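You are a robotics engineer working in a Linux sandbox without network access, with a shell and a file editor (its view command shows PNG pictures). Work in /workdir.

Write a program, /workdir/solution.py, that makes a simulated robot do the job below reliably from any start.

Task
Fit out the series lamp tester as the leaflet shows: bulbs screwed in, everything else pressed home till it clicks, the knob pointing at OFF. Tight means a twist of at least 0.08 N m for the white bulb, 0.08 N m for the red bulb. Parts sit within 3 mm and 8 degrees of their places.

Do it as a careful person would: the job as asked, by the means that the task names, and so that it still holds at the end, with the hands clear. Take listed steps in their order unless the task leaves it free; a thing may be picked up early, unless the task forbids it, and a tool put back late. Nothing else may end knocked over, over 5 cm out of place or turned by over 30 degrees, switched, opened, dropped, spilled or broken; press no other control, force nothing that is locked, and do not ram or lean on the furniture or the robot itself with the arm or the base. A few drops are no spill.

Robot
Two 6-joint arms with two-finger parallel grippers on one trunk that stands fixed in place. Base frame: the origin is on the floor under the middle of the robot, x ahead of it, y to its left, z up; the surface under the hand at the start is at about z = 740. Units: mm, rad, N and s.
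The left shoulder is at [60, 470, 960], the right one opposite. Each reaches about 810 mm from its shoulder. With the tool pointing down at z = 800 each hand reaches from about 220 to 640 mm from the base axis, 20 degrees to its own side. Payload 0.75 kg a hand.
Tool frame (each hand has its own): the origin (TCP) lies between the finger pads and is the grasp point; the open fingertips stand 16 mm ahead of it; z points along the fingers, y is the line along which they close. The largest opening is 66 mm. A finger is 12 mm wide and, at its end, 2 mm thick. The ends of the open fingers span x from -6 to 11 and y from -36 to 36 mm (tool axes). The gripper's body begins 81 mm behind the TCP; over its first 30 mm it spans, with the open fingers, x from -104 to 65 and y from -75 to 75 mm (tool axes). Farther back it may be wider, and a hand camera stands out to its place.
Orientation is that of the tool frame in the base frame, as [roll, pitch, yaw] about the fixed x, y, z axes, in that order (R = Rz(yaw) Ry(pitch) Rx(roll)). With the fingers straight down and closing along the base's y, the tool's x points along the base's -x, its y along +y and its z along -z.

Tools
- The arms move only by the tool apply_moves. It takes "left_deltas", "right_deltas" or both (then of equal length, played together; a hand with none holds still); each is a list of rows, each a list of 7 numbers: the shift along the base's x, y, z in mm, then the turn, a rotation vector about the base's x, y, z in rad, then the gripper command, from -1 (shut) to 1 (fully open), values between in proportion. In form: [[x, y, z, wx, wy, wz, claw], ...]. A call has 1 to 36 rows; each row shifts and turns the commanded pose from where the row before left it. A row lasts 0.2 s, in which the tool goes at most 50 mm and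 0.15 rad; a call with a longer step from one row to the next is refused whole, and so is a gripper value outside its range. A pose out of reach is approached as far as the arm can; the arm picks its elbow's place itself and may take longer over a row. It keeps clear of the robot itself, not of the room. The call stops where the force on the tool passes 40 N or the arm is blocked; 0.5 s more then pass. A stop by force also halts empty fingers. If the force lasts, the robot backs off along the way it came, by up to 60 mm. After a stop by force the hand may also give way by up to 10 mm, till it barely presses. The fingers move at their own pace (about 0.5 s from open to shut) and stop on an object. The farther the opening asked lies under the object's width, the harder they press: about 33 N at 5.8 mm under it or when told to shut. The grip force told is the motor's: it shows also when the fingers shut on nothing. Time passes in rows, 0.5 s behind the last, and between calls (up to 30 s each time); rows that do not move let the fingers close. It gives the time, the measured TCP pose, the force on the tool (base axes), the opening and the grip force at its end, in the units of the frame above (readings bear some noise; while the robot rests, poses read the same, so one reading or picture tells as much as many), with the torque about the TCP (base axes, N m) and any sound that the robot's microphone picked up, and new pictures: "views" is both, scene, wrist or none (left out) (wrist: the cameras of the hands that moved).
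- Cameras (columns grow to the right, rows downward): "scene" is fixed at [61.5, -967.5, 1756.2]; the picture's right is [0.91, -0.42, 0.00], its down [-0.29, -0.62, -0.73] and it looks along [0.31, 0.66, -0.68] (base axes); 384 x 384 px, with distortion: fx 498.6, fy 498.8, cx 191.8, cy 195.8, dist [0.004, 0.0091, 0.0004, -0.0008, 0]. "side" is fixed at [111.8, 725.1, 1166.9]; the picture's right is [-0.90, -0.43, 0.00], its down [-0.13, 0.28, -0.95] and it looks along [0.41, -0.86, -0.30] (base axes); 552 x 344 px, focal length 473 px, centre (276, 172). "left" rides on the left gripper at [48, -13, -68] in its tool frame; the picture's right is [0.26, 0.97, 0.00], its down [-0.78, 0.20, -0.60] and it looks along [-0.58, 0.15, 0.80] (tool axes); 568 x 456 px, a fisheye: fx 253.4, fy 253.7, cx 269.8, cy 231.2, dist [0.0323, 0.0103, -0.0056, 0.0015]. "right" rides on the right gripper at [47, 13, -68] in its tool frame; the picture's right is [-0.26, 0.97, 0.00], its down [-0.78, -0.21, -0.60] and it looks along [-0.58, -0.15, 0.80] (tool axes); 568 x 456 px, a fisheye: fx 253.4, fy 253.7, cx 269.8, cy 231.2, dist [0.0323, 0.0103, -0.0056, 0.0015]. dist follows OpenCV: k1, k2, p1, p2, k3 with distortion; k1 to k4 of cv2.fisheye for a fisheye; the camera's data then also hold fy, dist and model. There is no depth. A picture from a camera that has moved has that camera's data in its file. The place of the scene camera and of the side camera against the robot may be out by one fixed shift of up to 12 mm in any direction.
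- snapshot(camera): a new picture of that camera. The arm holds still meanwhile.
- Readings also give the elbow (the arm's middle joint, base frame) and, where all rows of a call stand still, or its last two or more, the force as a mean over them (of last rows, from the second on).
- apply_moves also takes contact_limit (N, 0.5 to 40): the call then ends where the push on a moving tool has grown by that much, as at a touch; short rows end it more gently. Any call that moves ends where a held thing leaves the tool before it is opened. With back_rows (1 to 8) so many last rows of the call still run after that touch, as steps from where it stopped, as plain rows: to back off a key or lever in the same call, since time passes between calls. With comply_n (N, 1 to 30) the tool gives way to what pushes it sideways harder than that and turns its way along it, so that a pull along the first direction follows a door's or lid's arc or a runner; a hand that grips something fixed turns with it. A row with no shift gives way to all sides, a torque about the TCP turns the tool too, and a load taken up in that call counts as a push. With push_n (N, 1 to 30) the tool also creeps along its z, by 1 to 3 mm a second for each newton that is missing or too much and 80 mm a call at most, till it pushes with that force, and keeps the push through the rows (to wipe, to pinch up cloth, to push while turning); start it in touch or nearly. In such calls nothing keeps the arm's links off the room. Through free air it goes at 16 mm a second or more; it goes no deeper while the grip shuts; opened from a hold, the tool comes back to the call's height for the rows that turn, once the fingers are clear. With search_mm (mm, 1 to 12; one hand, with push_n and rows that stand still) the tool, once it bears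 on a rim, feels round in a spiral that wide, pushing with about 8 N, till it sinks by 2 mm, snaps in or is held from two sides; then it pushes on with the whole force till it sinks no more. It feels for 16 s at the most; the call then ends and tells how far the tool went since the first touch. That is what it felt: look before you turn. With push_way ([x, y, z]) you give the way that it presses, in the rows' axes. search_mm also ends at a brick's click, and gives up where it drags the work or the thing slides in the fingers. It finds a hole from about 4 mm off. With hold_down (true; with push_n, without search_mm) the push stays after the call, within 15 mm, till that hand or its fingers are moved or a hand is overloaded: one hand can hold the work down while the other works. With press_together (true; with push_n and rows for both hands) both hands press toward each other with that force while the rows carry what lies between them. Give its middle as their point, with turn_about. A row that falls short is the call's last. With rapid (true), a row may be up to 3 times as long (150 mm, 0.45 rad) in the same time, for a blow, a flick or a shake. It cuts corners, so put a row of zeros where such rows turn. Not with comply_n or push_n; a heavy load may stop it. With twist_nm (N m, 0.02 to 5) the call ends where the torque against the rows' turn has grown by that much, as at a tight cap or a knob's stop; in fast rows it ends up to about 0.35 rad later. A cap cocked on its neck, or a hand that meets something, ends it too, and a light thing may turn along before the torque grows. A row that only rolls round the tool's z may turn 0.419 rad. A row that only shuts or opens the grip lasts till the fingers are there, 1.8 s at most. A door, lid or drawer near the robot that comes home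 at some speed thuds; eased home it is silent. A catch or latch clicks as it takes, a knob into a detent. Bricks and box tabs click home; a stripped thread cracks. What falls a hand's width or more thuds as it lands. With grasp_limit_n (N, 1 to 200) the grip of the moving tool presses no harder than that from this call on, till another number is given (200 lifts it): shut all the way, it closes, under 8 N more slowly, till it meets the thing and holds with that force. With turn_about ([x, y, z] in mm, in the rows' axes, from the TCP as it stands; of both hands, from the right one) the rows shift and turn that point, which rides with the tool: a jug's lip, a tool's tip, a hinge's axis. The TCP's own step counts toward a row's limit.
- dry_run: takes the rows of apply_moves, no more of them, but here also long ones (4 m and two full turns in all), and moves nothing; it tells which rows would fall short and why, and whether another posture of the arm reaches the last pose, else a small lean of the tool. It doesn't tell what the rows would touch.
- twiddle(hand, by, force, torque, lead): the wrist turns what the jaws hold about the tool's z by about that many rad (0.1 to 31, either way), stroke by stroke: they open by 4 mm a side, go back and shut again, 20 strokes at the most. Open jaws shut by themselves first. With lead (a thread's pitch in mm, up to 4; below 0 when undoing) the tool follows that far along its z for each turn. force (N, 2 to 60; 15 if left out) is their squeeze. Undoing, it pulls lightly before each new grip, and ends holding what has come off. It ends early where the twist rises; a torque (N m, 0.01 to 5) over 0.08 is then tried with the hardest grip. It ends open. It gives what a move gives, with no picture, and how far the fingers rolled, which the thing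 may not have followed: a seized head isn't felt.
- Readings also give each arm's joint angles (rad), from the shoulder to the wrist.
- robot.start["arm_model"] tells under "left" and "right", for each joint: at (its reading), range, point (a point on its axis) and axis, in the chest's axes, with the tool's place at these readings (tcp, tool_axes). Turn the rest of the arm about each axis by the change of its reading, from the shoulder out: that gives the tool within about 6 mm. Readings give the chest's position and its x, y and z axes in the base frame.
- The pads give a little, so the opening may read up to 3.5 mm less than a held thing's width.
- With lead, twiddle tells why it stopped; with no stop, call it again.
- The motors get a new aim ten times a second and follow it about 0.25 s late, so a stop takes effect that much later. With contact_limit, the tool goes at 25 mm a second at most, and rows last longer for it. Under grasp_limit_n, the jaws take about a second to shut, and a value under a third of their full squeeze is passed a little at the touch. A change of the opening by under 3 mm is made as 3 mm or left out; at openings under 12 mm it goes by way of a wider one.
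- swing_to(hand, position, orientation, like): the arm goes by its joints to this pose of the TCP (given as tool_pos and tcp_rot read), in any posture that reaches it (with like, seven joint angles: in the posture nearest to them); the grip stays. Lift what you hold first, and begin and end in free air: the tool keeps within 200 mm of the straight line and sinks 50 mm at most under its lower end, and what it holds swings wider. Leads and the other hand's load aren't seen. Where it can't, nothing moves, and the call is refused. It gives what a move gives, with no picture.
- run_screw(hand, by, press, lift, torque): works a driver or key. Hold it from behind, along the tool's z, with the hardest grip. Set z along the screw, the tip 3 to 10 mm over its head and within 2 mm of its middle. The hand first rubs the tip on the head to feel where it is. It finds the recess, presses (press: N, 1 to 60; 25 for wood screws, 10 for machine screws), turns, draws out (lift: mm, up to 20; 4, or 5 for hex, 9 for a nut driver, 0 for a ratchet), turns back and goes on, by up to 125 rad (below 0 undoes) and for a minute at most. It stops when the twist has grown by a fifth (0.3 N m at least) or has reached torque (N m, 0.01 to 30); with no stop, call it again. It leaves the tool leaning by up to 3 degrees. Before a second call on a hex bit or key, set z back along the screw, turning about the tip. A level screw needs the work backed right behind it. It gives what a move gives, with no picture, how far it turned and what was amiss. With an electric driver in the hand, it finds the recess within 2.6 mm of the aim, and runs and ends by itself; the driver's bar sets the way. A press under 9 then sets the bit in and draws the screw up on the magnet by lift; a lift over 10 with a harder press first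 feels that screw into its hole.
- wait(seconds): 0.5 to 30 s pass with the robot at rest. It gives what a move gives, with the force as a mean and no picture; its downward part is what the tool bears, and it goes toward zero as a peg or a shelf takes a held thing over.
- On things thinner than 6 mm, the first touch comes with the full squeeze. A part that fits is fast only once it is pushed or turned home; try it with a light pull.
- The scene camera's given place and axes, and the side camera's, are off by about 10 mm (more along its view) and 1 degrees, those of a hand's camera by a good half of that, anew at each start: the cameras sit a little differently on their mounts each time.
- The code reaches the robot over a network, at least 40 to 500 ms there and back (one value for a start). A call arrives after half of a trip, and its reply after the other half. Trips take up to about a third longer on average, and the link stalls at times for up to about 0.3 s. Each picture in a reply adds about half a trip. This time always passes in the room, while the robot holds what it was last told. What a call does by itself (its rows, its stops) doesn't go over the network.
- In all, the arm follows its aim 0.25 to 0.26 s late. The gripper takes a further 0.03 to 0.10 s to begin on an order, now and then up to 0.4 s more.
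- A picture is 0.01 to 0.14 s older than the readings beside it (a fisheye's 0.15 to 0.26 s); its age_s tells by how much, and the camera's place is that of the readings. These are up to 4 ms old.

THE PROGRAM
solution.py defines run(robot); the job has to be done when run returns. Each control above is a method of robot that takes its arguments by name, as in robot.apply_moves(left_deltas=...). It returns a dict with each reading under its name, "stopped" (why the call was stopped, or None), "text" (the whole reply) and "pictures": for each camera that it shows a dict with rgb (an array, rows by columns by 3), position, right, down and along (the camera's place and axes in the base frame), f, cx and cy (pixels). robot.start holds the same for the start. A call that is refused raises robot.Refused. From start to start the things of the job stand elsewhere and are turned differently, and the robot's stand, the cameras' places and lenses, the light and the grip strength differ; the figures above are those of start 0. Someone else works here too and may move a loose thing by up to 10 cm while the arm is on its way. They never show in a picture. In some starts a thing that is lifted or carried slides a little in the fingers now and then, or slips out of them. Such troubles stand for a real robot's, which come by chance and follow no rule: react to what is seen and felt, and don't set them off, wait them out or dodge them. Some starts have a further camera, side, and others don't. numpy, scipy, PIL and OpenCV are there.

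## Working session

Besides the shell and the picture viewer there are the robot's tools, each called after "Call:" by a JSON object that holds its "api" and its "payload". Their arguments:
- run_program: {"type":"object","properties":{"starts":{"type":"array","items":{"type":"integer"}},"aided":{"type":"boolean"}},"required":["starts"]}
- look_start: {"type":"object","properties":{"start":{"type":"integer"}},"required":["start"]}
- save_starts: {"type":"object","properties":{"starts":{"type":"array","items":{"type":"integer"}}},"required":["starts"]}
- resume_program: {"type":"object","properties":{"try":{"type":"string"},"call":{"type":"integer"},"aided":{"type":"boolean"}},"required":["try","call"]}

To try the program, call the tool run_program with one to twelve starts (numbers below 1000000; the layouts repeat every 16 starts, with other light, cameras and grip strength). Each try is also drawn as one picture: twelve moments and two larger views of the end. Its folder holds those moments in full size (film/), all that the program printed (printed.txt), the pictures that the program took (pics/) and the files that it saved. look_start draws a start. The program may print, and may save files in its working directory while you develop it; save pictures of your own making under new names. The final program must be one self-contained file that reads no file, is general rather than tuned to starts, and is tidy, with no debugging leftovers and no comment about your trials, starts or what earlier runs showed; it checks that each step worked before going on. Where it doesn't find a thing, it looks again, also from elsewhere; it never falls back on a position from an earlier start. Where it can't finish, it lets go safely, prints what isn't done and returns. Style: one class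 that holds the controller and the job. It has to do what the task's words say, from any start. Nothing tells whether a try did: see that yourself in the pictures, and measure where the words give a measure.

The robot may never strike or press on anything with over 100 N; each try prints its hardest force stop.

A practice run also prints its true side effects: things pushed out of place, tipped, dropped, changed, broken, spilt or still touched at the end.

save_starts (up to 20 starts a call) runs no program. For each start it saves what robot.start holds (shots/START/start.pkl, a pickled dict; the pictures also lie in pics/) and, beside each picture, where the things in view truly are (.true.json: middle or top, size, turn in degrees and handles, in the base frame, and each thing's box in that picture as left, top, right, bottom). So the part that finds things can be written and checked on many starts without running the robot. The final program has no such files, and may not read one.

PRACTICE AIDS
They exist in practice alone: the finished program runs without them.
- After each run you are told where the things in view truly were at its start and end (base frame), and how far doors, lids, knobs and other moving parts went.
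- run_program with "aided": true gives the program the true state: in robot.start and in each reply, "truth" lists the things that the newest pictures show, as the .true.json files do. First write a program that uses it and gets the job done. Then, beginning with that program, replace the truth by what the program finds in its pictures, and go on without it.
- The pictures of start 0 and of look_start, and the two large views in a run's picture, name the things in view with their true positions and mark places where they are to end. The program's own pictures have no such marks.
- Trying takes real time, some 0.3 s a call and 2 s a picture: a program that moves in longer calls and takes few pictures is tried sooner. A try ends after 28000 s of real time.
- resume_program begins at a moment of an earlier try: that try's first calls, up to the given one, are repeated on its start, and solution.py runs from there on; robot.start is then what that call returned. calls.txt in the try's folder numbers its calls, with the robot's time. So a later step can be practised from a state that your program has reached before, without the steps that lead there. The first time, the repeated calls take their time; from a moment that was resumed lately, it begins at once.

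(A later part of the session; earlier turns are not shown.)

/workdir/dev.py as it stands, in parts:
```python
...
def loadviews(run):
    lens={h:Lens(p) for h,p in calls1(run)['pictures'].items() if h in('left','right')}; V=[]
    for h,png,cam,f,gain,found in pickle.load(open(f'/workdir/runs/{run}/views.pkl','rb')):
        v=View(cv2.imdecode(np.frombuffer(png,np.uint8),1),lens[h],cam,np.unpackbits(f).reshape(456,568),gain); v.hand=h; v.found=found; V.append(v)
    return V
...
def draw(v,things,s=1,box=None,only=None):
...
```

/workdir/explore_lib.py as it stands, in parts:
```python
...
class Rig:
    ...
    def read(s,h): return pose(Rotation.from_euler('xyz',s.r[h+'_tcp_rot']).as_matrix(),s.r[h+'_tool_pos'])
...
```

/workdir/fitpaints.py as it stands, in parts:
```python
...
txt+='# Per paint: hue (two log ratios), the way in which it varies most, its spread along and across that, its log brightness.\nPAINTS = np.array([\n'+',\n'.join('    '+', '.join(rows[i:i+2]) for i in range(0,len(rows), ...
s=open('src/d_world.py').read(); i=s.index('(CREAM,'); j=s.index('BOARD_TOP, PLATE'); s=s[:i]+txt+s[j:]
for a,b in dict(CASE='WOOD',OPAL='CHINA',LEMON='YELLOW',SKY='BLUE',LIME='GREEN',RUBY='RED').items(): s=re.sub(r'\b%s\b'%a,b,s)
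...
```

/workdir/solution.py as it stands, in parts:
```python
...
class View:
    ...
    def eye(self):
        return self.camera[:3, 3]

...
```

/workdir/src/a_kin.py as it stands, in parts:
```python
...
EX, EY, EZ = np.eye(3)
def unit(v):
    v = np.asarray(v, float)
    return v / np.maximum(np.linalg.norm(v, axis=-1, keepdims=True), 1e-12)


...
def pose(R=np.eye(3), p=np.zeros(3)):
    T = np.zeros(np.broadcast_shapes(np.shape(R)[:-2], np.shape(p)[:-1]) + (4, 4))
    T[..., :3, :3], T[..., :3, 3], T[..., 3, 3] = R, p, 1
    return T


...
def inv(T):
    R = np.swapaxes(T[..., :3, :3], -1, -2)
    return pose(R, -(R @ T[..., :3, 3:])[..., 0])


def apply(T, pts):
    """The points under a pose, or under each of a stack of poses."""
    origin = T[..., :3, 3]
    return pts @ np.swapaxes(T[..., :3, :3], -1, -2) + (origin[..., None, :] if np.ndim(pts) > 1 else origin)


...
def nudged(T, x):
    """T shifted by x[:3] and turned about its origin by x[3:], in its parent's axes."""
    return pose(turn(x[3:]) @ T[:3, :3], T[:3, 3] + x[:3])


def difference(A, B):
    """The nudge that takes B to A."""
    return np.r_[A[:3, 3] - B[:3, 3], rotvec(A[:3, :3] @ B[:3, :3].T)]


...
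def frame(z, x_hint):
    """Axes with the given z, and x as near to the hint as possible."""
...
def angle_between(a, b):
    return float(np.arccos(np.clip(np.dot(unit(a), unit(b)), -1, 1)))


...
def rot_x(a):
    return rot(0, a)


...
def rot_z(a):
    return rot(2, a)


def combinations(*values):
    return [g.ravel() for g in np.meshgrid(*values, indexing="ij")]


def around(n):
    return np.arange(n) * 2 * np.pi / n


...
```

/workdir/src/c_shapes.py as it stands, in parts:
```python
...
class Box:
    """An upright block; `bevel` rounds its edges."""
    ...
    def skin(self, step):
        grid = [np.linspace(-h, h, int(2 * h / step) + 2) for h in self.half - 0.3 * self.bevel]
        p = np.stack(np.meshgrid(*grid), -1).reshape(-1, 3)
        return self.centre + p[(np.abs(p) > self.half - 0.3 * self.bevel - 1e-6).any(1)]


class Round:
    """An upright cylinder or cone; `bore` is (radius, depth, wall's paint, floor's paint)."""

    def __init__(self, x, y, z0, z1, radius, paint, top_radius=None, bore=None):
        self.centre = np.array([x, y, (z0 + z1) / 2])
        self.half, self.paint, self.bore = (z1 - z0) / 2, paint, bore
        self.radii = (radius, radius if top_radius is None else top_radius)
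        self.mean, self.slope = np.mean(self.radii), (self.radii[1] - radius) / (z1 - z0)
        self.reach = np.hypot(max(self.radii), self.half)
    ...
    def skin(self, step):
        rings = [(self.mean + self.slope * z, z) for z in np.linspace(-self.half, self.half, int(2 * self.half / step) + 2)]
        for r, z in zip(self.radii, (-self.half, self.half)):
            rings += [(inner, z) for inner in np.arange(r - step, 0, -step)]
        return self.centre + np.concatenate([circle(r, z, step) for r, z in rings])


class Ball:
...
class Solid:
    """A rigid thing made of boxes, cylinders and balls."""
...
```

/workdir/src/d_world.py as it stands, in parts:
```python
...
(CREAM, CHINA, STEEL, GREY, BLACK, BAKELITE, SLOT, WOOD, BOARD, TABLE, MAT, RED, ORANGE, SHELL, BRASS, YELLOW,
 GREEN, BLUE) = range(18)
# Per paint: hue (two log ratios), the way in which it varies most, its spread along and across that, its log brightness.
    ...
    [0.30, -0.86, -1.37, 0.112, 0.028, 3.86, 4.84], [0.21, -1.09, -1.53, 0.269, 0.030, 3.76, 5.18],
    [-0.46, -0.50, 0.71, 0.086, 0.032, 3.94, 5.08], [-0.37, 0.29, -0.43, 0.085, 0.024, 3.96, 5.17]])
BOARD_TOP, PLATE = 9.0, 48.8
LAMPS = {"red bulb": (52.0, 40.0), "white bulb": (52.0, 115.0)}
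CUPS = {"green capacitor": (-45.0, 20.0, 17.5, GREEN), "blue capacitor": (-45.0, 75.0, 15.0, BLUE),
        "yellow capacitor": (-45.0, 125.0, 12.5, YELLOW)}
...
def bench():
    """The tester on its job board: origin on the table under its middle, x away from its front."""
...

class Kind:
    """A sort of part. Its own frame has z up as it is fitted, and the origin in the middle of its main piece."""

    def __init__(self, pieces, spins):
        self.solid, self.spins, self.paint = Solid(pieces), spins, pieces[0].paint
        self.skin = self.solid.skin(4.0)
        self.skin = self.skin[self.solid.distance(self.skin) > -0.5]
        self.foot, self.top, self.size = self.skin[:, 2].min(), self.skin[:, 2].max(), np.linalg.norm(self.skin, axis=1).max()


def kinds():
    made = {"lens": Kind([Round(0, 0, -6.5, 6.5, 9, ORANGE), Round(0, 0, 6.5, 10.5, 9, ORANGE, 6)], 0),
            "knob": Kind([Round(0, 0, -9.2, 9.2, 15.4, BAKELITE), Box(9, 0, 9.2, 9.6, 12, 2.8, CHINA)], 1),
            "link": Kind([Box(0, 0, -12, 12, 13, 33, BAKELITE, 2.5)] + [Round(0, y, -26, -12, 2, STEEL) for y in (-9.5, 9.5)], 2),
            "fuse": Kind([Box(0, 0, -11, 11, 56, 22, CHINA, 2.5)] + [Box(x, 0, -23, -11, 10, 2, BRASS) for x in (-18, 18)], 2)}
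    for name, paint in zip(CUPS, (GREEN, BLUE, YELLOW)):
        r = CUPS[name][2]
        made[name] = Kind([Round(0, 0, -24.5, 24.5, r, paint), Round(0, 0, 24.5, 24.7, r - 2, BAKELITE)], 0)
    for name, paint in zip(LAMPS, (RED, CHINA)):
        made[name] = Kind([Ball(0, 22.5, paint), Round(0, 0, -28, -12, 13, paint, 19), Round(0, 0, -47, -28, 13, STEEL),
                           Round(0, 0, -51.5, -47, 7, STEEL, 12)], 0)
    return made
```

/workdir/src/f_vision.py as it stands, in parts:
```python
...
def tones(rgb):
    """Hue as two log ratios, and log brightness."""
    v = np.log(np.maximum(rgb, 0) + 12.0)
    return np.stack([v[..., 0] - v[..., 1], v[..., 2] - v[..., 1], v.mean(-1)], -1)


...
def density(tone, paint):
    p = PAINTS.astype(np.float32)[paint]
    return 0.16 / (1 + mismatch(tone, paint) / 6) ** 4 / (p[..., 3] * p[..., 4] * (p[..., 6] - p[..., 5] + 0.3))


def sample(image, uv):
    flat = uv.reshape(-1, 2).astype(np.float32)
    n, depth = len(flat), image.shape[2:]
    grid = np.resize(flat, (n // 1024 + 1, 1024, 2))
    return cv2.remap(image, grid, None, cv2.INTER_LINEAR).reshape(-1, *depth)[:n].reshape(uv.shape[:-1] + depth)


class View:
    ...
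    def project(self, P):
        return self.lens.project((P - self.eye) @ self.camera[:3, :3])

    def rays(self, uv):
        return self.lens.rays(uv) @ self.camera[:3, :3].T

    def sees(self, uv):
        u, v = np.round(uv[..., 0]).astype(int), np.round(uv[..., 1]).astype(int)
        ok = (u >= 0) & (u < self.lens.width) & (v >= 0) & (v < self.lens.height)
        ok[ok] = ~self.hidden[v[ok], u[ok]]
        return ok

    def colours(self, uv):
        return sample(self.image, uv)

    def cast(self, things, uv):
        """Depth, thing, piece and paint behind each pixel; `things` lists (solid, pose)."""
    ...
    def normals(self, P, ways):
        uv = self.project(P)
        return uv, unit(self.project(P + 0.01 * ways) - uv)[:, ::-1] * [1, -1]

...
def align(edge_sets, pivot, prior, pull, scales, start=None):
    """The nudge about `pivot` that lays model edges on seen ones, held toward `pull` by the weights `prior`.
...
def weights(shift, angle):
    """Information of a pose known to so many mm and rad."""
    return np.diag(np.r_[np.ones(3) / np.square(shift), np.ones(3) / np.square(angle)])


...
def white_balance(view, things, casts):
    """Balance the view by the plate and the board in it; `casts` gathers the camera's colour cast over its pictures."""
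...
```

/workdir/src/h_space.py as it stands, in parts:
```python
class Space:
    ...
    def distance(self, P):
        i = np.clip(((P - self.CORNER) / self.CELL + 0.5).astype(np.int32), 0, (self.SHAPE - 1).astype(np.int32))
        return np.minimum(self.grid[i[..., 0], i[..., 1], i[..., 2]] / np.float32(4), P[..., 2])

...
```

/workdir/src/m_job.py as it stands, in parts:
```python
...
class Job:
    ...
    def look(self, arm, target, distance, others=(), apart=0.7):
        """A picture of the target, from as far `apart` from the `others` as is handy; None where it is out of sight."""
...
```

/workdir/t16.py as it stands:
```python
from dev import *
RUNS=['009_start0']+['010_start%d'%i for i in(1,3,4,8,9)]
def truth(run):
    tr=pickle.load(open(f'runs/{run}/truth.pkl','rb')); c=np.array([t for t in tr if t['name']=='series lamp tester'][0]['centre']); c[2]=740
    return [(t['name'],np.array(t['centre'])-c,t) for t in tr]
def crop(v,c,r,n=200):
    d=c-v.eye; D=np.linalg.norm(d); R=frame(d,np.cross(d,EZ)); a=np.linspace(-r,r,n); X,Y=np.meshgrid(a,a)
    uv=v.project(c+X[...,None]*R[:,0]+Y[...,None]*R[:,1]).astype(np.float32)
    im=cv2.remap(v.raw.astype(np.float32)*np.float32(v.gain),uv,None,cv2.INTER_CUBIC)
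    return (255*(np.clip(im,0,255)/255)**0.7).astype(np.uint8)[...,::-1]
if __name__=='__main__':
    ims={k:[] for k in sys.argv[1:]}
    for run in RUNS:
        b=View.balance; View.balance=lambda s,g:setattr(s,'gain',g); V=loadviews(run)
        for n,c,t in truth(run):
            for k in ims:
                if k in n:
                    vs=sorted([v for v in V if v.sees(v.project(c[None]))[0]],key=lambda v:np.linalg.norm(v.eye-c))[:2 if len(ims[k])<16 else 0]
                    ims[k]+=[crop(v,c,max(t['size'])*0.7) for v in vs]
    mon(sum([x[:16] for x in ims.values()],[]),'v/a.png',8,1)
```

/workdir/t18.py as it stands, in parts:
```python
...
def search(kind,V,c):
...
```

```bash
cd /workdir
python3 - <<'E'
import re
s=open('src/d_world.py').read()
a=s.index('class Kind:')
s=s[:a]+'''class Kind:
    """A sort of part. Its own frame has z up as it is fitted, and the origin in the middle of its main piece.

    `twins` are the turns that lay the main piece on itself but give the part another look."""

    def __init__(self, name, pieces, twins):
        self.name, self.solid, self.twins, self.paint = name, Solid(pieces), pose(np.array(twins)), pieces[0].paint
        self.skin = self.solid.skin(4.0)
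        self.skin = self.skin[self.solid.distance(self.skin) > -0.5]
        self.foot, self.top, self.size = self.skin[:, 2].min(), self.skin[:, 2].max(), np.linalg.norm(self.skin, axis=1).max()
        points = [p.skin(1.5) for p in pieces if p.reach > 8.5 and (p is pieces[0] or p.half_height > 1)]
        paints = np.repeat([p.paint for p in pieces if p.reach > 8.5 and (p is pieces[0] or p.half_height > 1)], list(map(len, points)))
        points = np.concatenate(points)
        chosen = np.random.default_rng(0).permutation(np.flatnonzero(self.solid.distance(points) > -0.3))[:160]
        self.dots, self.dot_paints = points[chosen], paints[chosen]
        self.normals = unit(np.stack([self.solid.distance(self.dots + e) - self.solid.distance(self.dots - e) for e in np.eye(3)], 1))


def kinds():
    ends, rolls = [np.eye(3), rot_x(np.pi)], rot_x(around(4))
    made = [Kind("lens", [Round(0, 0, -6.5, 6.5, 9, ORANGE), Round(0, 0, 6.5, 10.5, 9, ORANGE, 6)], ends),
            Kind("knob", [Round(0, 0, -9.2, 9.2, 15.4, BAKELITE), Box(9, 0, 9.2, 9.6, 12, 2.8, CHINA)],
                 [end @ spin for end in ends for spin in rot_z(around(24))]),
            Kind("link", [Box(0, 0, -12, 12, 13, 33, BAKELITE, 2.5)] + [Round(0, y, -26, -12, 2, STEEL) for y in (-9.5, 9.5)], ends),
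            Kind("fuse", [Box(0, 0, -11, 11, 56, 22, CHINA, 2.5)] + [Box(x, 0, -23, -11, 10, 2, BRASS) for x in (-18, 18)], rolls)]
    for name, (_, _, r, paint) in CUPS.items():
        made.append(Kind(name, [Round(0, 0, -24.5, 24.5, r, paint), Round(0, 0, 24.5, 24.7, r - 2, BAKELITE)], ends))
    for name, paint in zip(LAMPS, (RED, CHINA)):
        made.append(Kind(name, [Ball(0, 22.5, paint), Round(0, 0, -28, -12, 13, paint, 19), Round(0, 0, -47, -28, 13, STEEL),
                                Round(0, 0, -51.5, -47, 7, STEEL, 12)], ends[:1]))
    return {kind.name: kind for kind in made}
'''
s=s.replace('''        points = [p.skin(1.5) for p in pieces if p.reach > 8.5 and (p is pieces[0] or p.half_height > 1)]
        paints = np.repeat([p.paint for p in pieces if p.reach > 8.5 and (p is pieces[0] or p.half_height > 1)], list(map(len, points)))
''','''        bulk = [p for p in pieces if p.distance(p.centre) < -2.1]
        points = [p.skin(1.5) for p in bulk]
        paints = np.repeat([p.paint for p in bulk], list(map(len, points)))
''').replace('points = np.concatenate(points)\n        chosen','points = np.concatenate(points)\n        chosen')
open('src/d_world.py','w').write(s)
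E
git mv 2>/dev/null; mv src/g_arm.py src/i_arm.py
cat > src/g_find.py <<'E'


# ---------------------------------------------------------------- finding the parts

GROUND = (TABLE, MAT, BOARD, WOOD)


def floor_height(x, y):
    """The height of the table, the job board or the tester's plate."""
    return np.where((np.abs(x) < 105) & (np.abs(y) < 165), PLATE, BOARD_TOP * ((np.abs(x) < 125) & (np.abs(y) < 360)))


class Part:
    def __init__(self, kind, T):
        self.kind, self.pose, self.fitted = kind, T, False

    @property
    def middle(self):
        return self.pose[:3, 3]

    @property
    def thing(self):
        return self.kind.solid, self.pose


class Clues:
    """For a view at half its size: which pixels show a paint that the bench and the table don't account for."""

    def __init__(self, view, bench):
        self.view, self.tone = view, tones(view.image[::2, ::2])
        self.blind, self.maps = view.hidden[::2, ::2].copy(), {}
        depth, _, _, paint = view.cast([(bench, np.eye(4))], view.lens.pixels[::4, ::4].reshape(-1, 2))
        size = view.hidden[::4, ::4].shape
        self.depth, paint = np.float32(depth.reshape(size).clip(0, 5000)), paint.reshape(size).repeat(2, 0).repeat(2, 1)
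        self.ground = np.max([density(self.tone, p) for p in GROUND], 0)
        for p in set(np.unique(paint)) - {-1, *GROUND}:
            near = cv2.dilate(np.uint8(paint == p), np.ones((5, 5), np.uint8)) > 0
            self.ground[near] = np.maximum(self.ground[near], 2 * density(self.tone[near], p))

    def of(self, paint):
        """From -1, against the paint, to 1."""
        if paint not in self.maps:
            own = density(self.tone, paint)
            self.maps[paint] = np.float32((own - self.ground - 0.1) / (own + self.ground + 0.1) * ~self.blind)
        return self.maps[paint]

    def shows(self, P, slack):
        uv = self.view.project(P)
        return self.view.sees(uv) & (sample(self.depth, uv / 4) > np.linalg.norm(P - self.view.eye, axis=-1) - slack)

    def explain(self, part):
        """Take the pixels of a known part out of the search."""
        hull = cv2.convexHull(np.int32(self.view.project(apply(part.pose, part.kind.skin)) / 2 + 0.5))
        self.blind = cv2.fillConvexPoly(np.uint8(self.blind), hull, 1) > 0
        for values in self.maps.values():
            values[self.blind] = 0


def spots(clues, kind, area, count):
    """The places in an area (x and y ranges) where the views agree on a patch of the kind's paint and size."""
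    cell = 4.0
    x, y = np.meshgrid(np.arange(*area[0], cell), np.arange(*area[1], cell), indexing="ij")
    radius, thin = kind.size / cell, -kind.solid.pieces[0].distance(np.zeros(3))
    layers = np.stack([np.stack([x, y, floor_height(x, y) + thin + lift], -1) for lift in (0, 13, 28)]).astype(np.float32)
    total, weight = np.zeros((2,) + layers.shape[:3], np.float32)
    for clue in clues:
        w = clue.shows(layers, 8) * (250 / np.linalg.norm(layers - clue.view.eye, axis=-1)) ** 2
        total += w * sample(clue.of(kind.paint), clue.view.project(layers) / 2)
        weight += w
    votes = np.maximum(total / (weight + 0.3) + 0.5, 0)
    score = ndimage.gaussian_filter(votes, (0, 0.3 * radius, 0.3 * radius)) - ndimage.gaussian_filter(votes, (0, 1.1 * radius, 1.1 * radius))
    best = score.max(0)
    i, j = np.nonzero((best == ndimage.maximum_filter(best, int(1.3 * radius) | 1)) & (best > 0.12))
    order = np.argsort(-best[i, j])[:count]
    return layers[score.argmax(0)[i, j], i, j][order].astype(float)


def witnesses(clues, point, count):
    """The few views that show a point best, from ways that differ."""
    clues = [clue for clue in clues if clue.shows(point + 8 * np.r_[np.eye(3), -np.eye(3)], 25).sum() >= 5]
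    chosen = []
    while clues and len(chosen) < count:
        def cost(clue):
            way = clue.view.eye - point
            apart = min([angle_between(way, other.view.eye - point) for other in chosen] + [0.6])
            return np.linalg.norm(way) / (0.4 + apart)
        chosen.append(min(clues, key=cost))
        clues.remove(chosen[-1])
    return chosen


def cover(clues, kind, poses):
    """For each pose: the share of the part's silhouettes that shows its paints, less the share that doesn't."""
    poses = poses.astype(np.float32)
    points, total = apply(poses, np.float32(kind.dots - 0.4 * kind.normals)), 0
    for clue in clues:
        uv = clue.view.project(points) / 2
        facing = np.maximum((unit(clue.view.eye - poses[:, :3, 3])[:, None] @ poses[:, :3, :3])[:, 0] @ kind.normals.T, 0)
        for paint in np.unique(kind.dot_paints):
            own = kind.dot_paints == paint
            total = total + (sample(clue.of(paint), uv[:, own]) * facing[:, own]).sum(1)
    return 4 * total / len(clues) / len(kind.dots)


def rough_pose(clues, kind, spot):
    """Search the poses about a spot for the one that covers the part's patches best."""
    random = np.random.default_rng(1)
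    poses = pose(Rotation.from_quat(random.normal(size=(400, 4))).as_matrix(), spot + random.normal(size=(400, 3)) * 3)
    for spread in (1.0, 0.8, 0.6, 0.4, 0.3, 0.2, 0.1):
        best = poses[np.argsort(-cover(clues, kind, poses))[:int(4 + 20 * spread)]]
        young = np.resize(best, (160, 4, 4))
        steps = random.normal(size=(160, 6)) * spread
        poses = np.r_[best, pose(Rotation.from_rotvec(0.3 * steps[:, 3:]).as_matrix() @ young[:, :3, :3], young[:, :3, 3] + 3.5 * steps[:, :3])]
    return poses[0]


def fine_pose(views, kind, T, others, reaches=(6, 4, 3), prior=weights(5, 0.2)):
    """Lay the part's outline on the edges in the views; also gives the share of it that was found."""
    guess = T
    for reach in reaches:
        edges = [view.edges([(kind.solid, T)] + others, reach, 2.0) for view in views]
        x, _, found = align(edges, T[:3, 3], prior, difference(guess, T), np.geomspace(reach / 2.5, max(reach / 8, 0.6), 6))
        T = nudged(T, x)
    return T, found


def resemblance(views, kind, poses, others):
    """For each pose: how well the part, drawn there, accounts for the pixels about it, in square mm of log odds."""
    total = np.zeros(len(poses))
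    for view in views:
        middle = poses[0, :3, 3]
        a, b = combinations(*[np.arange(-kind.size, kind.size, kind.size / 28)] * 2)
        uv = view.project(middle + np.c_[a, b, 0 * a] @ frame(middle - view.eye, EX).T)
        uv = uv[view.sees(uv)]
        tone = tones(view.colours(uv))
        behind, _, _, paint = view.cast(others, uv)
        ground = np.max([density(tone, p) for p in GROUND] + [density(tone, paint) * (paint >= 0)], 0)
        for k, T in enumerate(poses):
            depth, _, _, paint = view.cast([(kind.solid, T)], uv)
            on = depth < behind + 3
            on &= paint >= 0
            total[k] += np.log((density(tone[on], paint[on]) + 0.5) / (ground[on] + 0.5)).sum()
    return total * (kind.size / 28) ** 2 / len(views)


def true_twin(views, kind, T, others):
    """Which way round the part lies."""
    poses = T @ kind.twins
    scores = resemblance(views, kind, poses, others)
    return poses[scores.argmax()], scores
E
cat > t21.py <<'E'
from t16 import *
B=bench(); K=kinds(); SC=[(B,np.eye(4))]
def kindof(n):
    for k in K:
        if all(w in n for w in k.split()) and 'coil' not in n: return k
def prep(run):
    V=loadviews(run); casts={'left':[],'right':[]}
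    for rep in range(2):
        for v in V: white_balance(v,SC,casts[v.hand])
    return V
def far(V): return [v for h in('left','right') for v in [v for v in V if v.hand==h][:12 if h=='left' else 10]]
def mid(k,T): return apply(T,np.array([0,0,(K[k].foot+K[k].top)/2]))
if __name__=='__main__':
  for run in RUNS[:int(sys.argv[1])]:
    V=prep(run); t0=time.time(); tr=[(kindof(n),c,t) for n,c,t in truth(run) if kindof(n)]
    C=[Clues(v,B) for h in('left','right') for v in [v for v in V if v.hand==h][4:12 if h=='left' else 10]]; t1=time.time()
    for k,kind in K.items():
        o=[]
        for s in spots(C,kind,((-300,260),(-520,520)),8):
            W=witnesses(C,s,4)
            if len(W)<2: continue
            T=rough_pose(W,kind,s); cv=cover(W,kind,T[None])[0]
            vs=[w.view for w in W]; T,f=fine_pose(vs,kind,T,SC); T,sc=true_twin(vs,kind,T,SC)
            d=sorted((np.linalg.norm(mid(k,T)-c),kk,t['tilt']) for kk,c,t in tr)[0]
            o.append('%s%.2f/%.2f'%(('*%.1f,%d:'%(d[0],np.degrees(np.arccos(T[2,2]))-d[2]) if d[1]==k else d[1][:2]+':') if d[0]<20 else '',cv,f))
        print(run[4:],k[:6],' '.join(o))
    print('t',t1-t0,time.time()-t1)
E
python3 t21.py 3
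```

```text
start0 lens *2.7,152:1.01/0.50 -0.40/0.02 -0.60/0.00 -0.60/0.00 -0.55/0.21 -0.61/0.03 -0.60/0.02 -0.60/0.05
start0 knob *0.3,125:0.70/0.36 re:0.17/0.15 li:0.50/0.33 li:0.81/0.27 fu:0.95/0.24 fu:0.95/0.30 fu:0.90/0.28 fu:0.90/0.26
start0 link wh:1.09/0.14 *9.9,-30:0.81/0.23 fu:0.98/0.18 kn:0.67/0.17 fu:0.99/0.22 *9.6,-34:0.58/0.23 0.25/0.11 1.09/0.12
start0 fuse wh:1.04/0.21 *0.5,0:0.79/0.42 *6.4,33:0.76/0.48 1.08/0.16 1.14/0.20 -0.17/0.04 0.85/0.16 1.01/0.26
start0 green  *1.6,0:0.98/0.44 -0.54/0.01 -0.68/0.05
start0 blue c *2.1,0:1.05/0.48 0.91/0.11 0.87/0.04 1.02/0.04 -0.62/0.01 -0.67/0.01 0.36/0.09 1.01/0.06
start0 yellow *1.2,0:1.01/0.24 1.02/0.12 1.09/0.16 1.13/0.11 0.98/0.10 -0.54/0.05 -0.67/0.04
start0 red bu *1.3,2:0.76/0.38 0.31/0.08
start0 white  *1.2,-2:0.96/0.64 fu:0.34/0.14 0.45/0.20 1.00/0.20 1.06/0.18 0.90/0.16 0.78/0.08 0.61/0.04
t 0.22902774810791016 7.827948570251465
start1 lens *0.9,90:0.82/0.49 -0.57/0.13 -0.57/0.00 -0.19/0.01 -0.42/0.05 -0.41/0.01 -0.57/0.03 -0.36/0.01
start1 knob li:0.74/0.34 li:0.66/0.36 *3.4,103:0.84/0.28 0.41/0.30 li:0.61/0.37 fu:0.70/0.27 fu:0.83/0.19 fu:0.94/0.26
start1 link kn:0.80/0.13 fu:0.94/0.20 fu:0.91/0.16 *14.6,-37:0.65/0.21 *13.6,-14:0.67/0.13 0.44/0.18 *8.3,0:0.86/0.19 wh:1.04/0.12
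start1 fuse *5.4,-37:0.76/0.53 *0.8,0:0.78/0.59 wh:0.93/0.27 1.09/0.26 re:-0.16/0.10 1.11/0.25 1.11/0.13 0.99/0.08
start1 green  *1.6,2:0.93/0.25 -0.68/0.02 -0.55/0.05
start1 blue c *1.1,1:1.08/0.63 0.85/0.10 0.79/0.10 0.74/0.08 0.93/0.08 -0.58/0.02 -0.75/0.01 0.72/0.06
start1 yellow *0.9,2:1.07/0.53 1.12/0.07 1.13/0.06 1.17/0.04 -0.48/0.07 -0.69/0.06
start1 red bu *1.1,-1:0.84/0.37 -0.35/0.13
start1 white  fu:0.38/0.15 0.94/0.15 0.91/0.28 fu:0.31/0.09 1.02/0.10 0.91/0.05 1.01/0.16 1.08/0.10
t 0.18872714042663574 8.005497694015503
start3 lens *0.5,0:0.99/0.59 *2.2,-41:0.96/0.47 -0.52/0.30 -0.43/0.02 -0.25/0.02 -0.56/0.00
start3 knob 0.51/0.28 li:0.88/0.28 *7.2,129:0.76/0.22 li:0.51/0.18 fu:0.78/0.14 li:0.48/0.30 fu:0.77/0.14 fu:0.63/0.33
start3 link wh:0.99/0.14 *10.3,-19:0.88/0.18 fu:0.96/0.22 kn:0.77/0.17 re:0.56/0.19 fu:0.69/0.32 *7.0,5:0.50/0.23 0.95/0.21
start3 fuse wh:0.79/0.08 *0.8,-1:0.84/0.61 *12.5,-178:0.61/0.75 0.09/0.16 0.86/0.19 1.06/0.21 1.06/0.31 1.02/0.25
start3 green  *1.1,1:0.98/0.35 -0.45/0.03 -0.59/0.02
start3 blue c *1.0,1:1.14/0.58 0.60/0.11 0.72/0.05 0.94/0.07 -0.42/0.01 -0.59/0.01 0.93/0.05 0.03/0.09
start3 yellow *1.1,3:1.12/0.63 1.12/0.10 1.14/0.08 1.15/0.07 1.19/0.11 -0.41/0.04 -0.53/0.07 1.18/0.04
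start3 red bu *1.3,3:0.82/0.49 0.41/0.07
start3 white  0.56/0.33 0.28/0.16 1.02/0.18 0.87/0.20 fu:0.24/0.23 0.88/0.17 0.98/0.09 0.42/0.04
t 0.1915910243988037 7.70219612121582
```

```bash
cd /workdir; cat > t22.py <<'E'
from t21 import *
V=prep(RUNS[2]); ims=[]
for v in [[v for v in V if v.hand=='right'][k] for k in(7,8)]+[[v for v in V if v.hand=='left'][10]]:
    c=Clues(v,B); ims.append(np.uint8(v.image.clip(0,255))[...,::-1])
    for p in(BAKELITE,CHINA): ims.append(cv2.cvtColor(cv2.resize(np.uint8(c.of(p)*127+128),None,fx=2,fy=2,interpolation=0),cv2.COLOR_GRAY2BGR))
mon(ims,'v/a.png',3,0.9,True)
E
python3 t22.py
```

```text
(no output)
```

View /workdir/v/a.png

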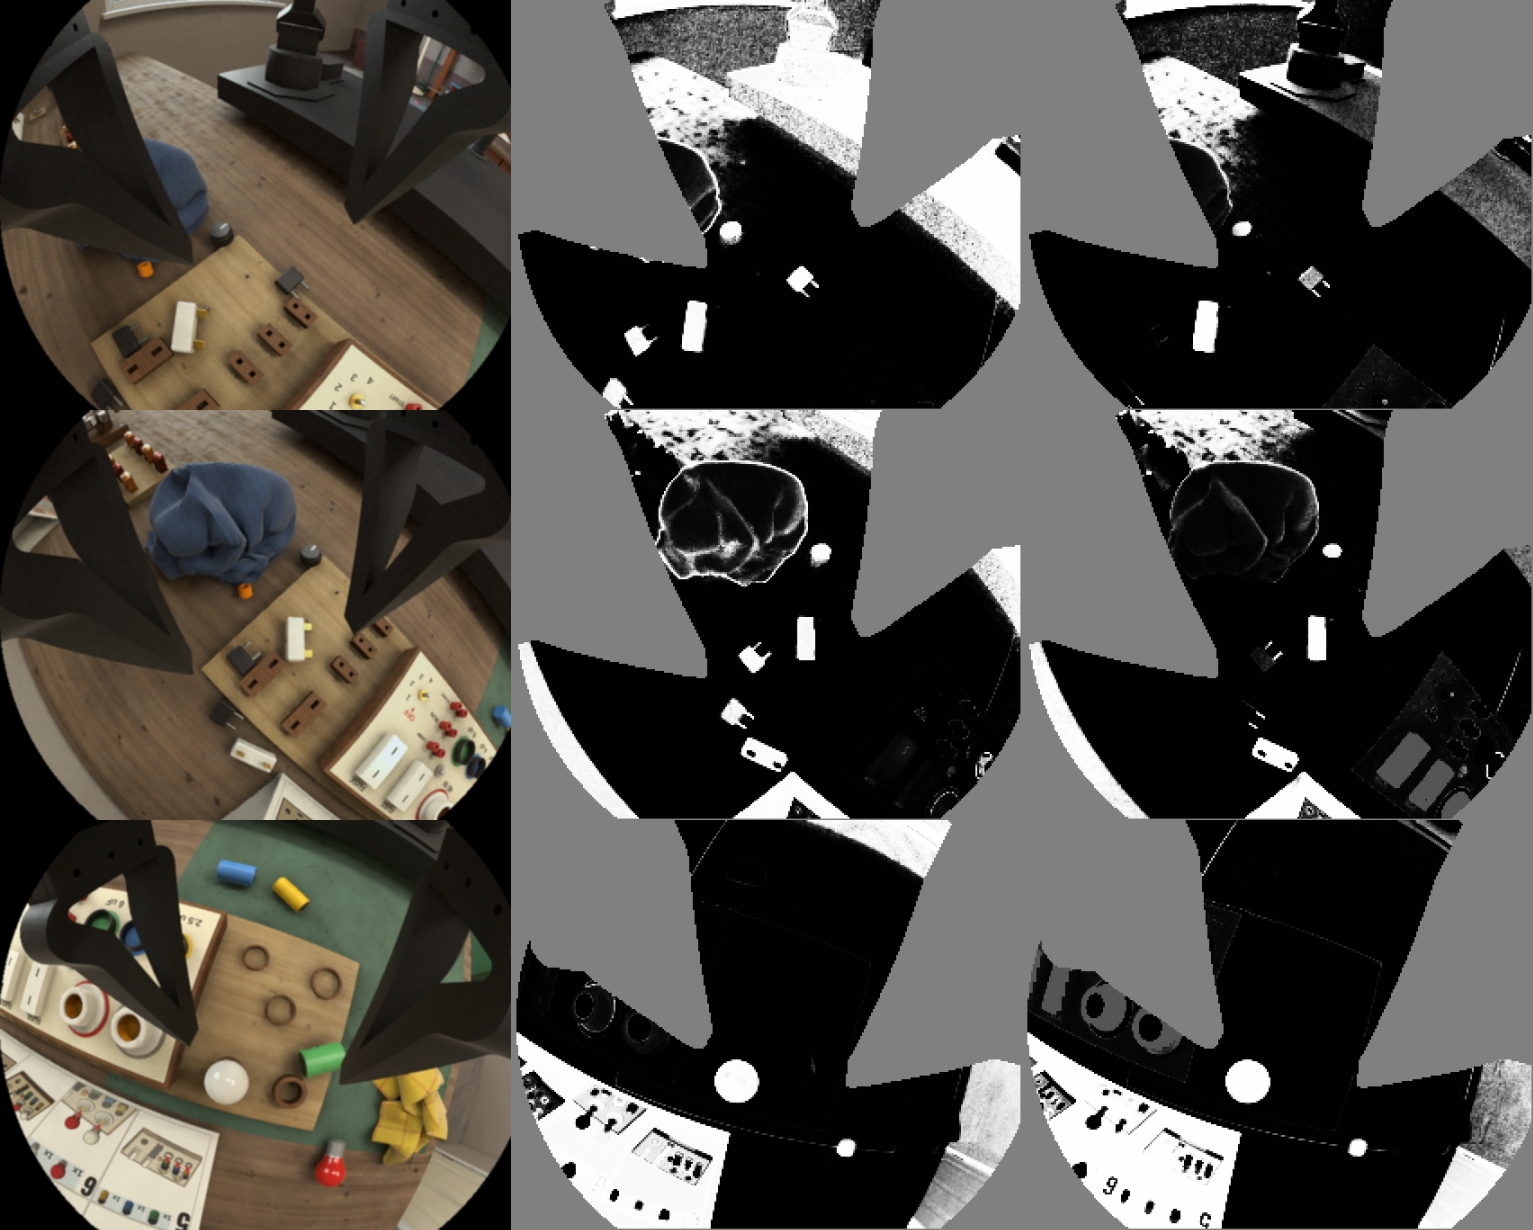

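```bash
cd /workdir; python3 - <<'E'
s=open('src/g_find.py').read()
s=s.replace('''        self.blind, self.maps = view.hidden[::2, ::2].copy(), {}
''','''        down = -view.rays(view.lens.pixels[::2, ::2])[..., 2]
        self.footprint = np.float32((2 * (view.eye[2] - 20) / view.lens.f[0] / np.maximum(down, 0.05)) ** 2)
        self.blind, self.maps = view.hidden[::2, ::2] | (down < 0.2), {}
''')
s=s.replace('''        """From -1, against the paint, to 1."""''','''        """From -1, against the paint, to 1; patches too large for a part count as nothing."""''')
s=s.replace('''            self.maps[paint] = np.float32((own - self.ground - 0.1) / (own + self.ground + 0.1) * ~self.blind)
''','''            values = np.float32((own - self.ground - 0.1) / (own + self.ground + 0.1) * ~self.blind)
            patches = cv2.connectedComponents(cv2.erode(np.uint8(values > 0), np.ones((3, 3), np.uint8)))[1]
            large = np.bincount(patches.ravel(), self.footprint.ravel()) > 4500
            large = cv2.dilate(np.uint8(large[patches] & (patches > 0)), np.ones((5, 5), np.uint8)) > 0
            self.maps[paint] = np.where(large, np.minimum(values, 0), values)
''')
s+='''

def size_up(clues, kind, spot, others):
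    """The pose of a part of this kind near a spot, and how sure it is that there is one."""
    clues = witnesses(clues, spot, 4)
    if len(clues) < 2:
        return None, 0.0
    views = [clue.view for clue in clues]
    T = rough_pose(clues, kind, spot)
    if cover(clues, kind, T[None])[0] < 0.15:
        return None, 0.0
    T, _ = fine_pose(views, kind, T, others, (6, 4))
    T, _ = true_twin(views, kind, T, others)
    T, found = fine_pose(views, kind, T, others, (4, 3))
    return T, found * np.clip(cover(clues, kind, T[None])[0], 0, 0.9)
'''
open('src/g_find.py','w').write(s)
s=open('src/d_world.py').read()
s=s.replace("bulk = [p for p in pieces if p.distance(p.centre) < -2.1]","bulk = [p for p in pieces if p.distance(p.centre) < -0.9]")
open('src/d_world.py','w').write(s)
E
cat > t22.py <<'E'
from t21 import *
for run in RUNS[:int(sys.argv[1])]:
    V=prep(run); t0=time.time(); tr=[(kindof(n),c,t) for n,c,t in truth(run) if kindof(n)]
    C=[Clues(v,B) for h in('left','right') for v in [v for v in V if v.hand==h][4:12 if h=='left' else 10]]; t1=time.time()
    A=C+[Clues(v,B) for h in('left','right') for v in [v for v in V if v.hand==h][12 if h=='left' else 10:]]
    for k,kind in K.items():
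        o=[]
        for s in spots(C,kind,((-300,260),(-520,520)),8):
            T,f=size_up(A,kind,s,SC)
            if T is None: continue
            d=sorted((np.linalg.norm(mid(k,T)-c),kk,t['tilt']) for kk,c,t in tr)[0]
            o.append('%s%.2f'%(('*%.1f,%d:'%(d[0],np.degrees(np.arccos(T[2,2]))-d[2]) if d[1]==k else d[1][:2]+':') if d[0]<20 else '',f))
        print(run[4:],k[:6],' '.join(o))
    print('t',t1-t0,time.time()-t1)
E
python3 t22.py 3
```

```text
start0 lens *1.3,0:0.40
start0 knob *2.4,119:0.15 0.01 li:0.14 fu:0.03 li:0.13 fu:0.09 fu:0.06 fu:0.06
start0 link wh:0.04 fu:0.07 kn:0.07 *8.2,-52:0.03 fu:0.10 *9.1,-73:0.02 0.03
start0 fuse wh:0.02 *0.3,0:0.37
start0 green  *0.9,0:0.44
start0 blue c *1.6,0:0.38 0.02 0.01
start0 yellow *0.9,0:0.20 0.02 0.08
start0 red bu *1.3,-2:0.29
start0 white  *1.7,2:0.29 fu:0.02 fu:0.03 0.01
t 0.2988138198852539 7.845195531845093
start1 lens *3.0,179:0.48
start1 knob li:0.14 li:0.23 0.08 *1.4,114:0.18 li:0.21 fu:0.04 fu:0.05 fu:0.06
start1 link fu:0.05 kn:0.06 *8.9,-1:0.04 fu:0.05 *6.9,47:0.04 0.06 *10.0,68:0.06 0.05
start1 fuse *1.8,9:0.27 *0.7,0:0.32
start1 green  *1.8,2:0.30
start1 blue c *0.7,0:0.56 0.01 0.01 0.00
start1 yellow *0.6,0:0.46 0.03 0.01
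start1 red bu *1.0,-2:0.35
start1 white  0.01 fu:0.03 0.04 0.01
t 0.25823974609375 8.217397451400757
start3 lens *1.5,-82:0.17 *0.9,-76:0.21
start3 knob 0.05 li:0.17 li:0.14 *2.5,79:0.16 fu:0.03 li:0.10 fu:0.02 fu:0.10
start3 link wh:0.03 fu:0.06 kn:0.09 *12.9,66:0.09 0.08 fu:0.11 *0.7,2:0.14 *19.3,-70:0.02
start3 fuse *1.3,5:0.37 *1.2,0:0.41
start3 green  *0.3,0:0.21
start3 blue c *0.9,0:0.51 0.02
start3 yellow *1.1,-1:0.46 0.04 0.04
start3 red bu *0.7,-1:0.37
start3 white  *1.5,4:0.12 0.02 fu:0.04 0.04
t 0.23759007453918457 7.854733467102051
```

```bash
cd /workdir; python3 - <<'E'
s=open('src/c_shapes.py').read()
a=s.index("        grid = [np.linspace(-h, h"); b=s.index("class Round")
s=s[:a]+'''        p = np.stack(combinations(*[np.linspace(-h, h, int(2 * h / step) + 2) for h in self.half]), -1)
        p = p[(np.abs(p) > self.half - 1e-6).any(1)]
        core = np.clip(p, self.bevel - self.half, self.half - self.bevel)
        return self.centre + core + self.bevel * unit(p - core)


'''+s[b:]
open('src/c_shapes.py','w').write(s)
E
python3 t22.py 3 | grep -E "lens|knob|link|fuse|white"
```

```text
start0 lens *1.3,0:0.40
start0 knob *2.4,119:0.15 0.01 li:0.14 fu:0.03 li:0.13 fu:0.09 fu:0.06 fu:0.06
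start0 link 0.08 fu:0.11 kn:0.07 *13.4,-12:0.10 0.10 *5.8,-35:0.10 re:0.00 *3.6,79:0.05
start0 fuse wh:0.15 *0.5,0:0.38 *0.6,1:0.50
start0 white  *1.7,2:0.29 fu:0.02 fu:0.03 0.01
start1 lens *3.0,179:0.48
start1 knob li:0.14 li:0.23 0.08 *1.4,114:0.18 li:0.21 fu:0.04 fu:0.05 fu:0.06
start1 link fu:0.07 kn:0.09 *0.9,6:0.29 fu:0.04 *7.6,-32:0.11 0.10 *5.5,-11:0.10 0.05
start1 fuse *0.8,0:0.56 *0.5,0:0.34 wh:0.06
start1 white  0.01 fu:0.03 0.04 0.01
start3 lens *1.5,-82:0.17 *0.9,-76:0.21
start3 knob 0.05 li:0.17 li:0.14 *2.5,79:0.16 fu:0.03 li:0.10 fu:0.02 fu:0.10
start3 link wh:0.04 fu:0.05 kn:0.12 *0.1,-1:0.27 re:0.03 fu:0.13 *1.2,1:0.24 *9.4,25:0.03
start3 fuse wh:0.03 *0.2,-1:0.52 *0.9,0:0.49 0.04
start3 white  *1.5,4:0.12 0.02 fu:0.04 0.04
```

```bash
cd /workdir; cat > t23.py <<'E'
from t21 import *
ims=[]
for run,names in ((RUNS[0],('link','knob')),(RUNS[1],('white bulb','lens'))):
    V=prep(run); tr=[(kindof(n),c,t) for n,c,t in truth(run) if kindof(n)]
    A=[Clues(v,B) for v in V]
    for k,c,t in tr:
        if k not in names: continue
        kind=K[k]; W=witnesses(A,c,4); T=rough_pose(W,kind,c); print(k,cover(W,kind,T[None]),mid(k,T)-c,t['tilt'],np.degrees(np.arccos(T[2,2])))
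        for w in W[:3]:
            ims.append(draw(w.view,[(kind.solid,T)],2,(c,50)))
            m=cv2.resize(np.uint8(w.of(kind.paint)*127+128),None,fx=4,fy=4,interpolation=0); u=w.view.project(c)*2
            ims.append(cv2.cvtColor(cv2.getRectSubPix(m,(200,200),tuple(u+1.5)),cv2.COLOR_GRAY2BGR))
mon(ims,'v/a.png',6,1)
E
python3 t23.py
```

```text
link [0.32] [-4.28  1.05  0.55] 0 73.54099722028182
link [0.61] [ -0.56 -13.48  -7.26] 113 54.13562887205798
link [0.71] [ 1.88 -0.75 -3.44] 90 65.72554793743986
knob [0.71] [ 0.16 -1.17  1.26] 0 79.08015075032095
white bulb [0.19] [13.06 -9.68 -8.02] 78 57.97728401520135
lens [0.84] [-0.1  -0.45  0.35] 0 6.061674719879023
```

View /workdir/v/a.png

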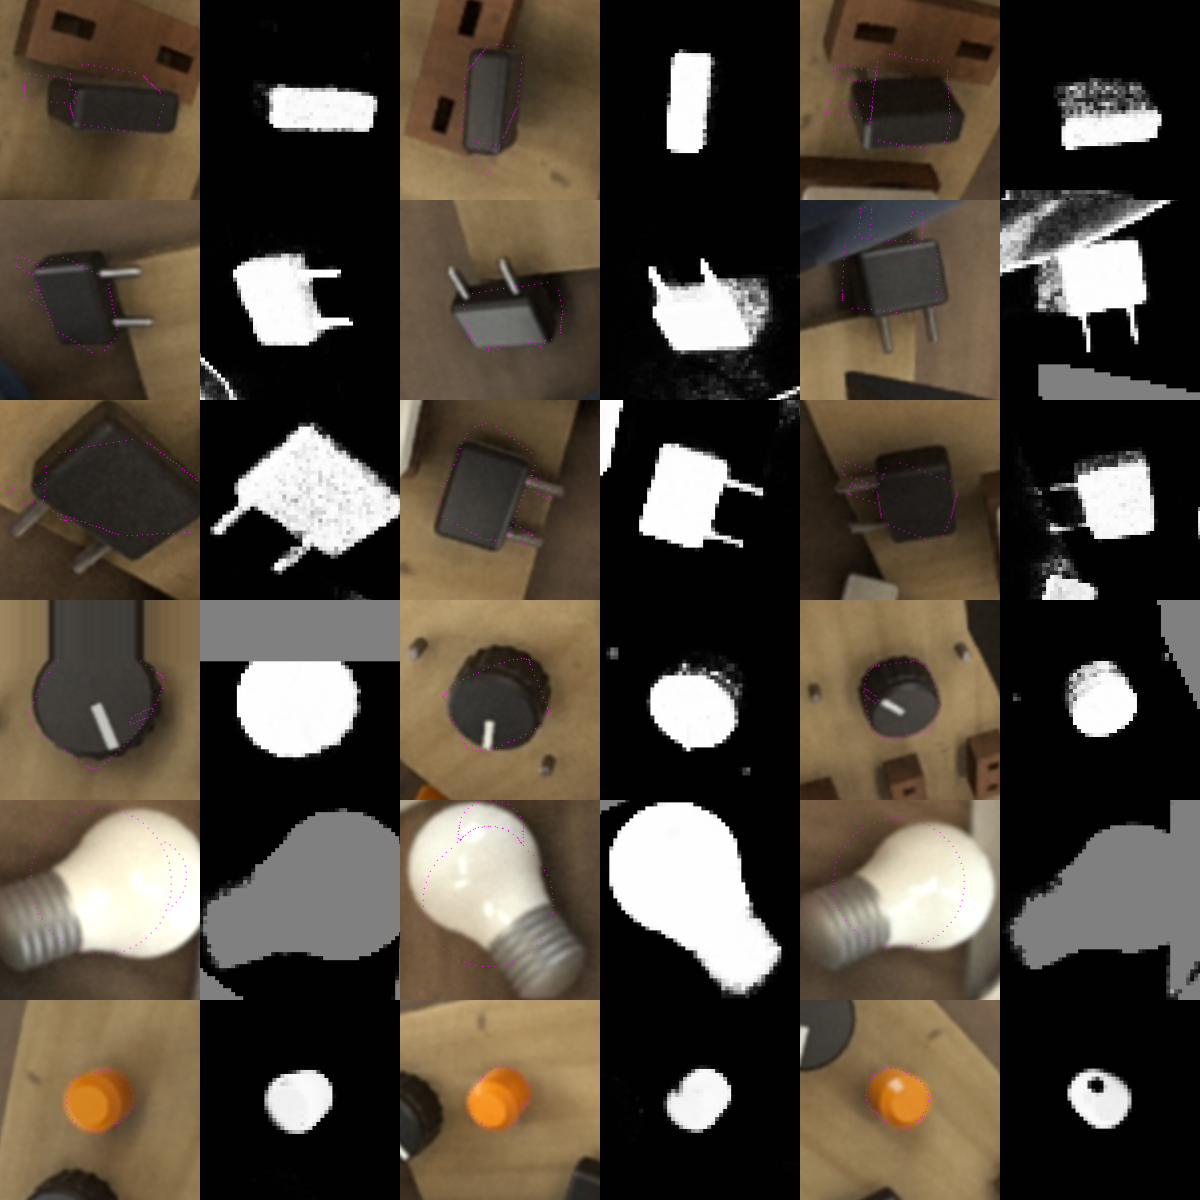

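```bash
cd /workdir; python3 - <<'E'
s=open('src/g_find.py').read()
a=s.index("def cover("); b=s.index("def fine_pose")
s=s[:a]+'''class Silhouettes:
    """The patches of a kind's paints about a spot, cut from several views for a pinhole camera that faces the spot."""

    HALF = 80

    def __init__(self, clues, kind, spot):
        self.kind, self.cuts = kind, []
        a, b = np.meshgrid(*[np.arange(-self.HALF, self.HALF + 1.0)] * 2)
        for clue in clues:
            facing = pose(frame(spot - clue.view.eye, EX), clue.view.eye)
            f = np.linalg.norm(spot - clue.view.eye)
            uv = clue.view.project(apply(facing, np.stack([a, b, np.full_like(a, f)], -1))) / 2
            matrix = np.array([[f, 0, self.HALF], [0, f, self.HALF], [0, 0, 1]]) @ inv(facing)[:3]
            self.cuts.append((clue.view.eye, np.float32(matrix), {paint: sample(clue.of(paint), uv) for paint in set(kind.dot_paints)}))

    def cover(self, poses):
        """For each pose: the share of the part's silhouettes that shows its paints, less the share that doesn't."""
        kind, poses, total = self.kind, np.float32(poses), 0
        for eye, matrix, maps in self.cuts:
            way = np.einsum("ni,nij->nj", np.float32(unit(eye - poses[:, :3, 3])), poses[:, :3, :3])
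            rows = (matrix @ poses).transpose(1, 0, 2).reshape(-1, 4)
            for paint, values in maps.items():
                own = kind.dot_paints == paint
                u, v, w = (rows @ kind.dots[own].T).reshape(3, len(poses), -1)
                facing = np.maximum(way @ kind.normals[own].T, 0)
                total = total + (cv2.remap(values, u / w, v / w, cv2.INTER_LINEAR) * facing).sum(1)
        return 4 * total / len(self.cuts) / len(kind.dots)

    def search(self, spot):
        """The poses about the spot that cover the patches best."""
        random = np.random.default_rng(1)
        turns = Rotation.from_quat(random.normal(size=(1500, 4))).as_matrix()
        poses = pose(turns, spot + random.normal(size=(1500, 3)) * 2 - turns @ self.kind.dots[:, :3].mean(0))
        scores = self.cover(poses)
        for count, spread in zip(np.geomspace(60, 6, 14).astype(int), np.geomspace(1.0, 0.1, 14)):
            poses = poses[np.argsort(-scores)[:count]]
            steps = random.normal(size=(count, 420 // count + 5, 6)) * spread
            steps[:, 0], steps[:, 1::3, :3], steps[:, 2::3, 3:] = 0, 0, 0
            turns = Rotation.from_rotvec(0.3 * steps[..., 3:].reshape(-1, 3)).as_matrix().reshape(count, -1, 3, 3)
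            young = pose(turns @ poses[:, None, :3, :3], poses[:, None, :3, 3] + 3.5 * steps[..., :3])
            scores = self.cover(young.reshape(-1, 4, 4)).reshape(count, -1)
            poses, scores = young[np.arange(count), scores.argmax(1)], scores.max(1)
        return poses[np.argsort(-scores)]


'''+s[b:]
a=s.index("def size_up(")
s=s[:a]+'''def size_up(clues, kind, spot, others):
    """The pose of a part of this kind near a spot, and how sure it is that there is one."""
    clues = witnesses(clues, spot, 4)
    if len(clues) < 2:
        return None, 0.0
    views, silhouettes = [clue.view for clue in clues], Silhouettes(clues, kind, spot)
    poses = silhouettes.search(spot)
    if silhouettes.cover(poses[:1])[0] < 0.15:
        return None, 0.0
    T, _ = fine_pose(views, kind, poses[0], others, (6, 4))
    T, _ = true_twin(views, kind, T, others)
    T, found = fine_pose(views, kind, T, others, (4, 3))
    return T, found * np.clip(silhouettes.cover(T[None])[0], 0, 0.9)
'''
s=s.replace("np.where(large, np.minimum(values, 0), values)","np.minimum(values, np.where(large, np.float32(0.3), np.float32(1)))").replace("count as nothing","count little")
s=s.replace("own = density(self.tone, paint)\n","own = density(self.tone, paint) + (density(self.tone, SHADE) if paint == BAKELITE else 0)\n")
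open('src/g_find.py','w').write(s)
s=open('src/d_world.py').read()
s=s.replace("GREEN, BLUE) = range(18)","GREEN, BLUE, SHADE) = range(19)").replace("3.96, 5.17]])","3.96, 5.17],\n    [0.08, -0.14, -1.0, 0.04, 0.02, 3.4, 3.9]])")
a=s.index("        self.dots, self.dot_paints"); b=s.index("\n\ndef kinds")
s=s[:a]+'''        points, self.dot_paints = points[chosen], paints[chosen]
        self.normals = np.float32(unit(np.stack([self.solid.distance(points + e) - self.solid.distance(points - e) for e in np.eye(3)], 1)))
        self.dots = np.float32(np.c_[points - 0.3 * self.normals, np.ones(len(points))])
'''+s[b:]
open('src/d_world.py','w').write(s)
s=open('t23.py').read()
s=s.replace("T=rough_pose(W,kind,c); print(k,cover(W,kind,T[None])","S=Silhouettes(W,kind,c); t0=time.time(); P=S.search(c); T=P[0]; print(k,'%.2f'%(time.time()-t0),S.cover(P)")
open('t23.py','w').write(s)
E
python3 t23.py
```

```text
link 0.04 [0.5  0.5  0.49 0.49 0.49 0.49] [ 6.09  2.61 -0.93] 0 71.42766302189945
link 0.04 [0.78 0.78 0.77 0.77 0.77 0.77] [-0.9  -1.3  -0.17] 113 116.33520494665827
link 0.04 [0.8 0.8 0.8 0.8 0.8 0.8] [ 1.2  -1.91 -1.69] 90 79.1545413180252
knob 0.04 [0.89 0.89 0.89 0.89 0.89 0.89] [ 0.1  -1.14 -1.52] 0 108.70878379605895
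white bulb 0.04 [0.44 0.44 0.44 0.44 0.44 0.43] [ 1.65 -2.11 -1.23] 78 81.52402317404383
lens 0.04 [0.82 0.82 0.82 0.82 0.82 0.82] [-0.25 -0.31  0.14] 0 2.6622146477034496
```

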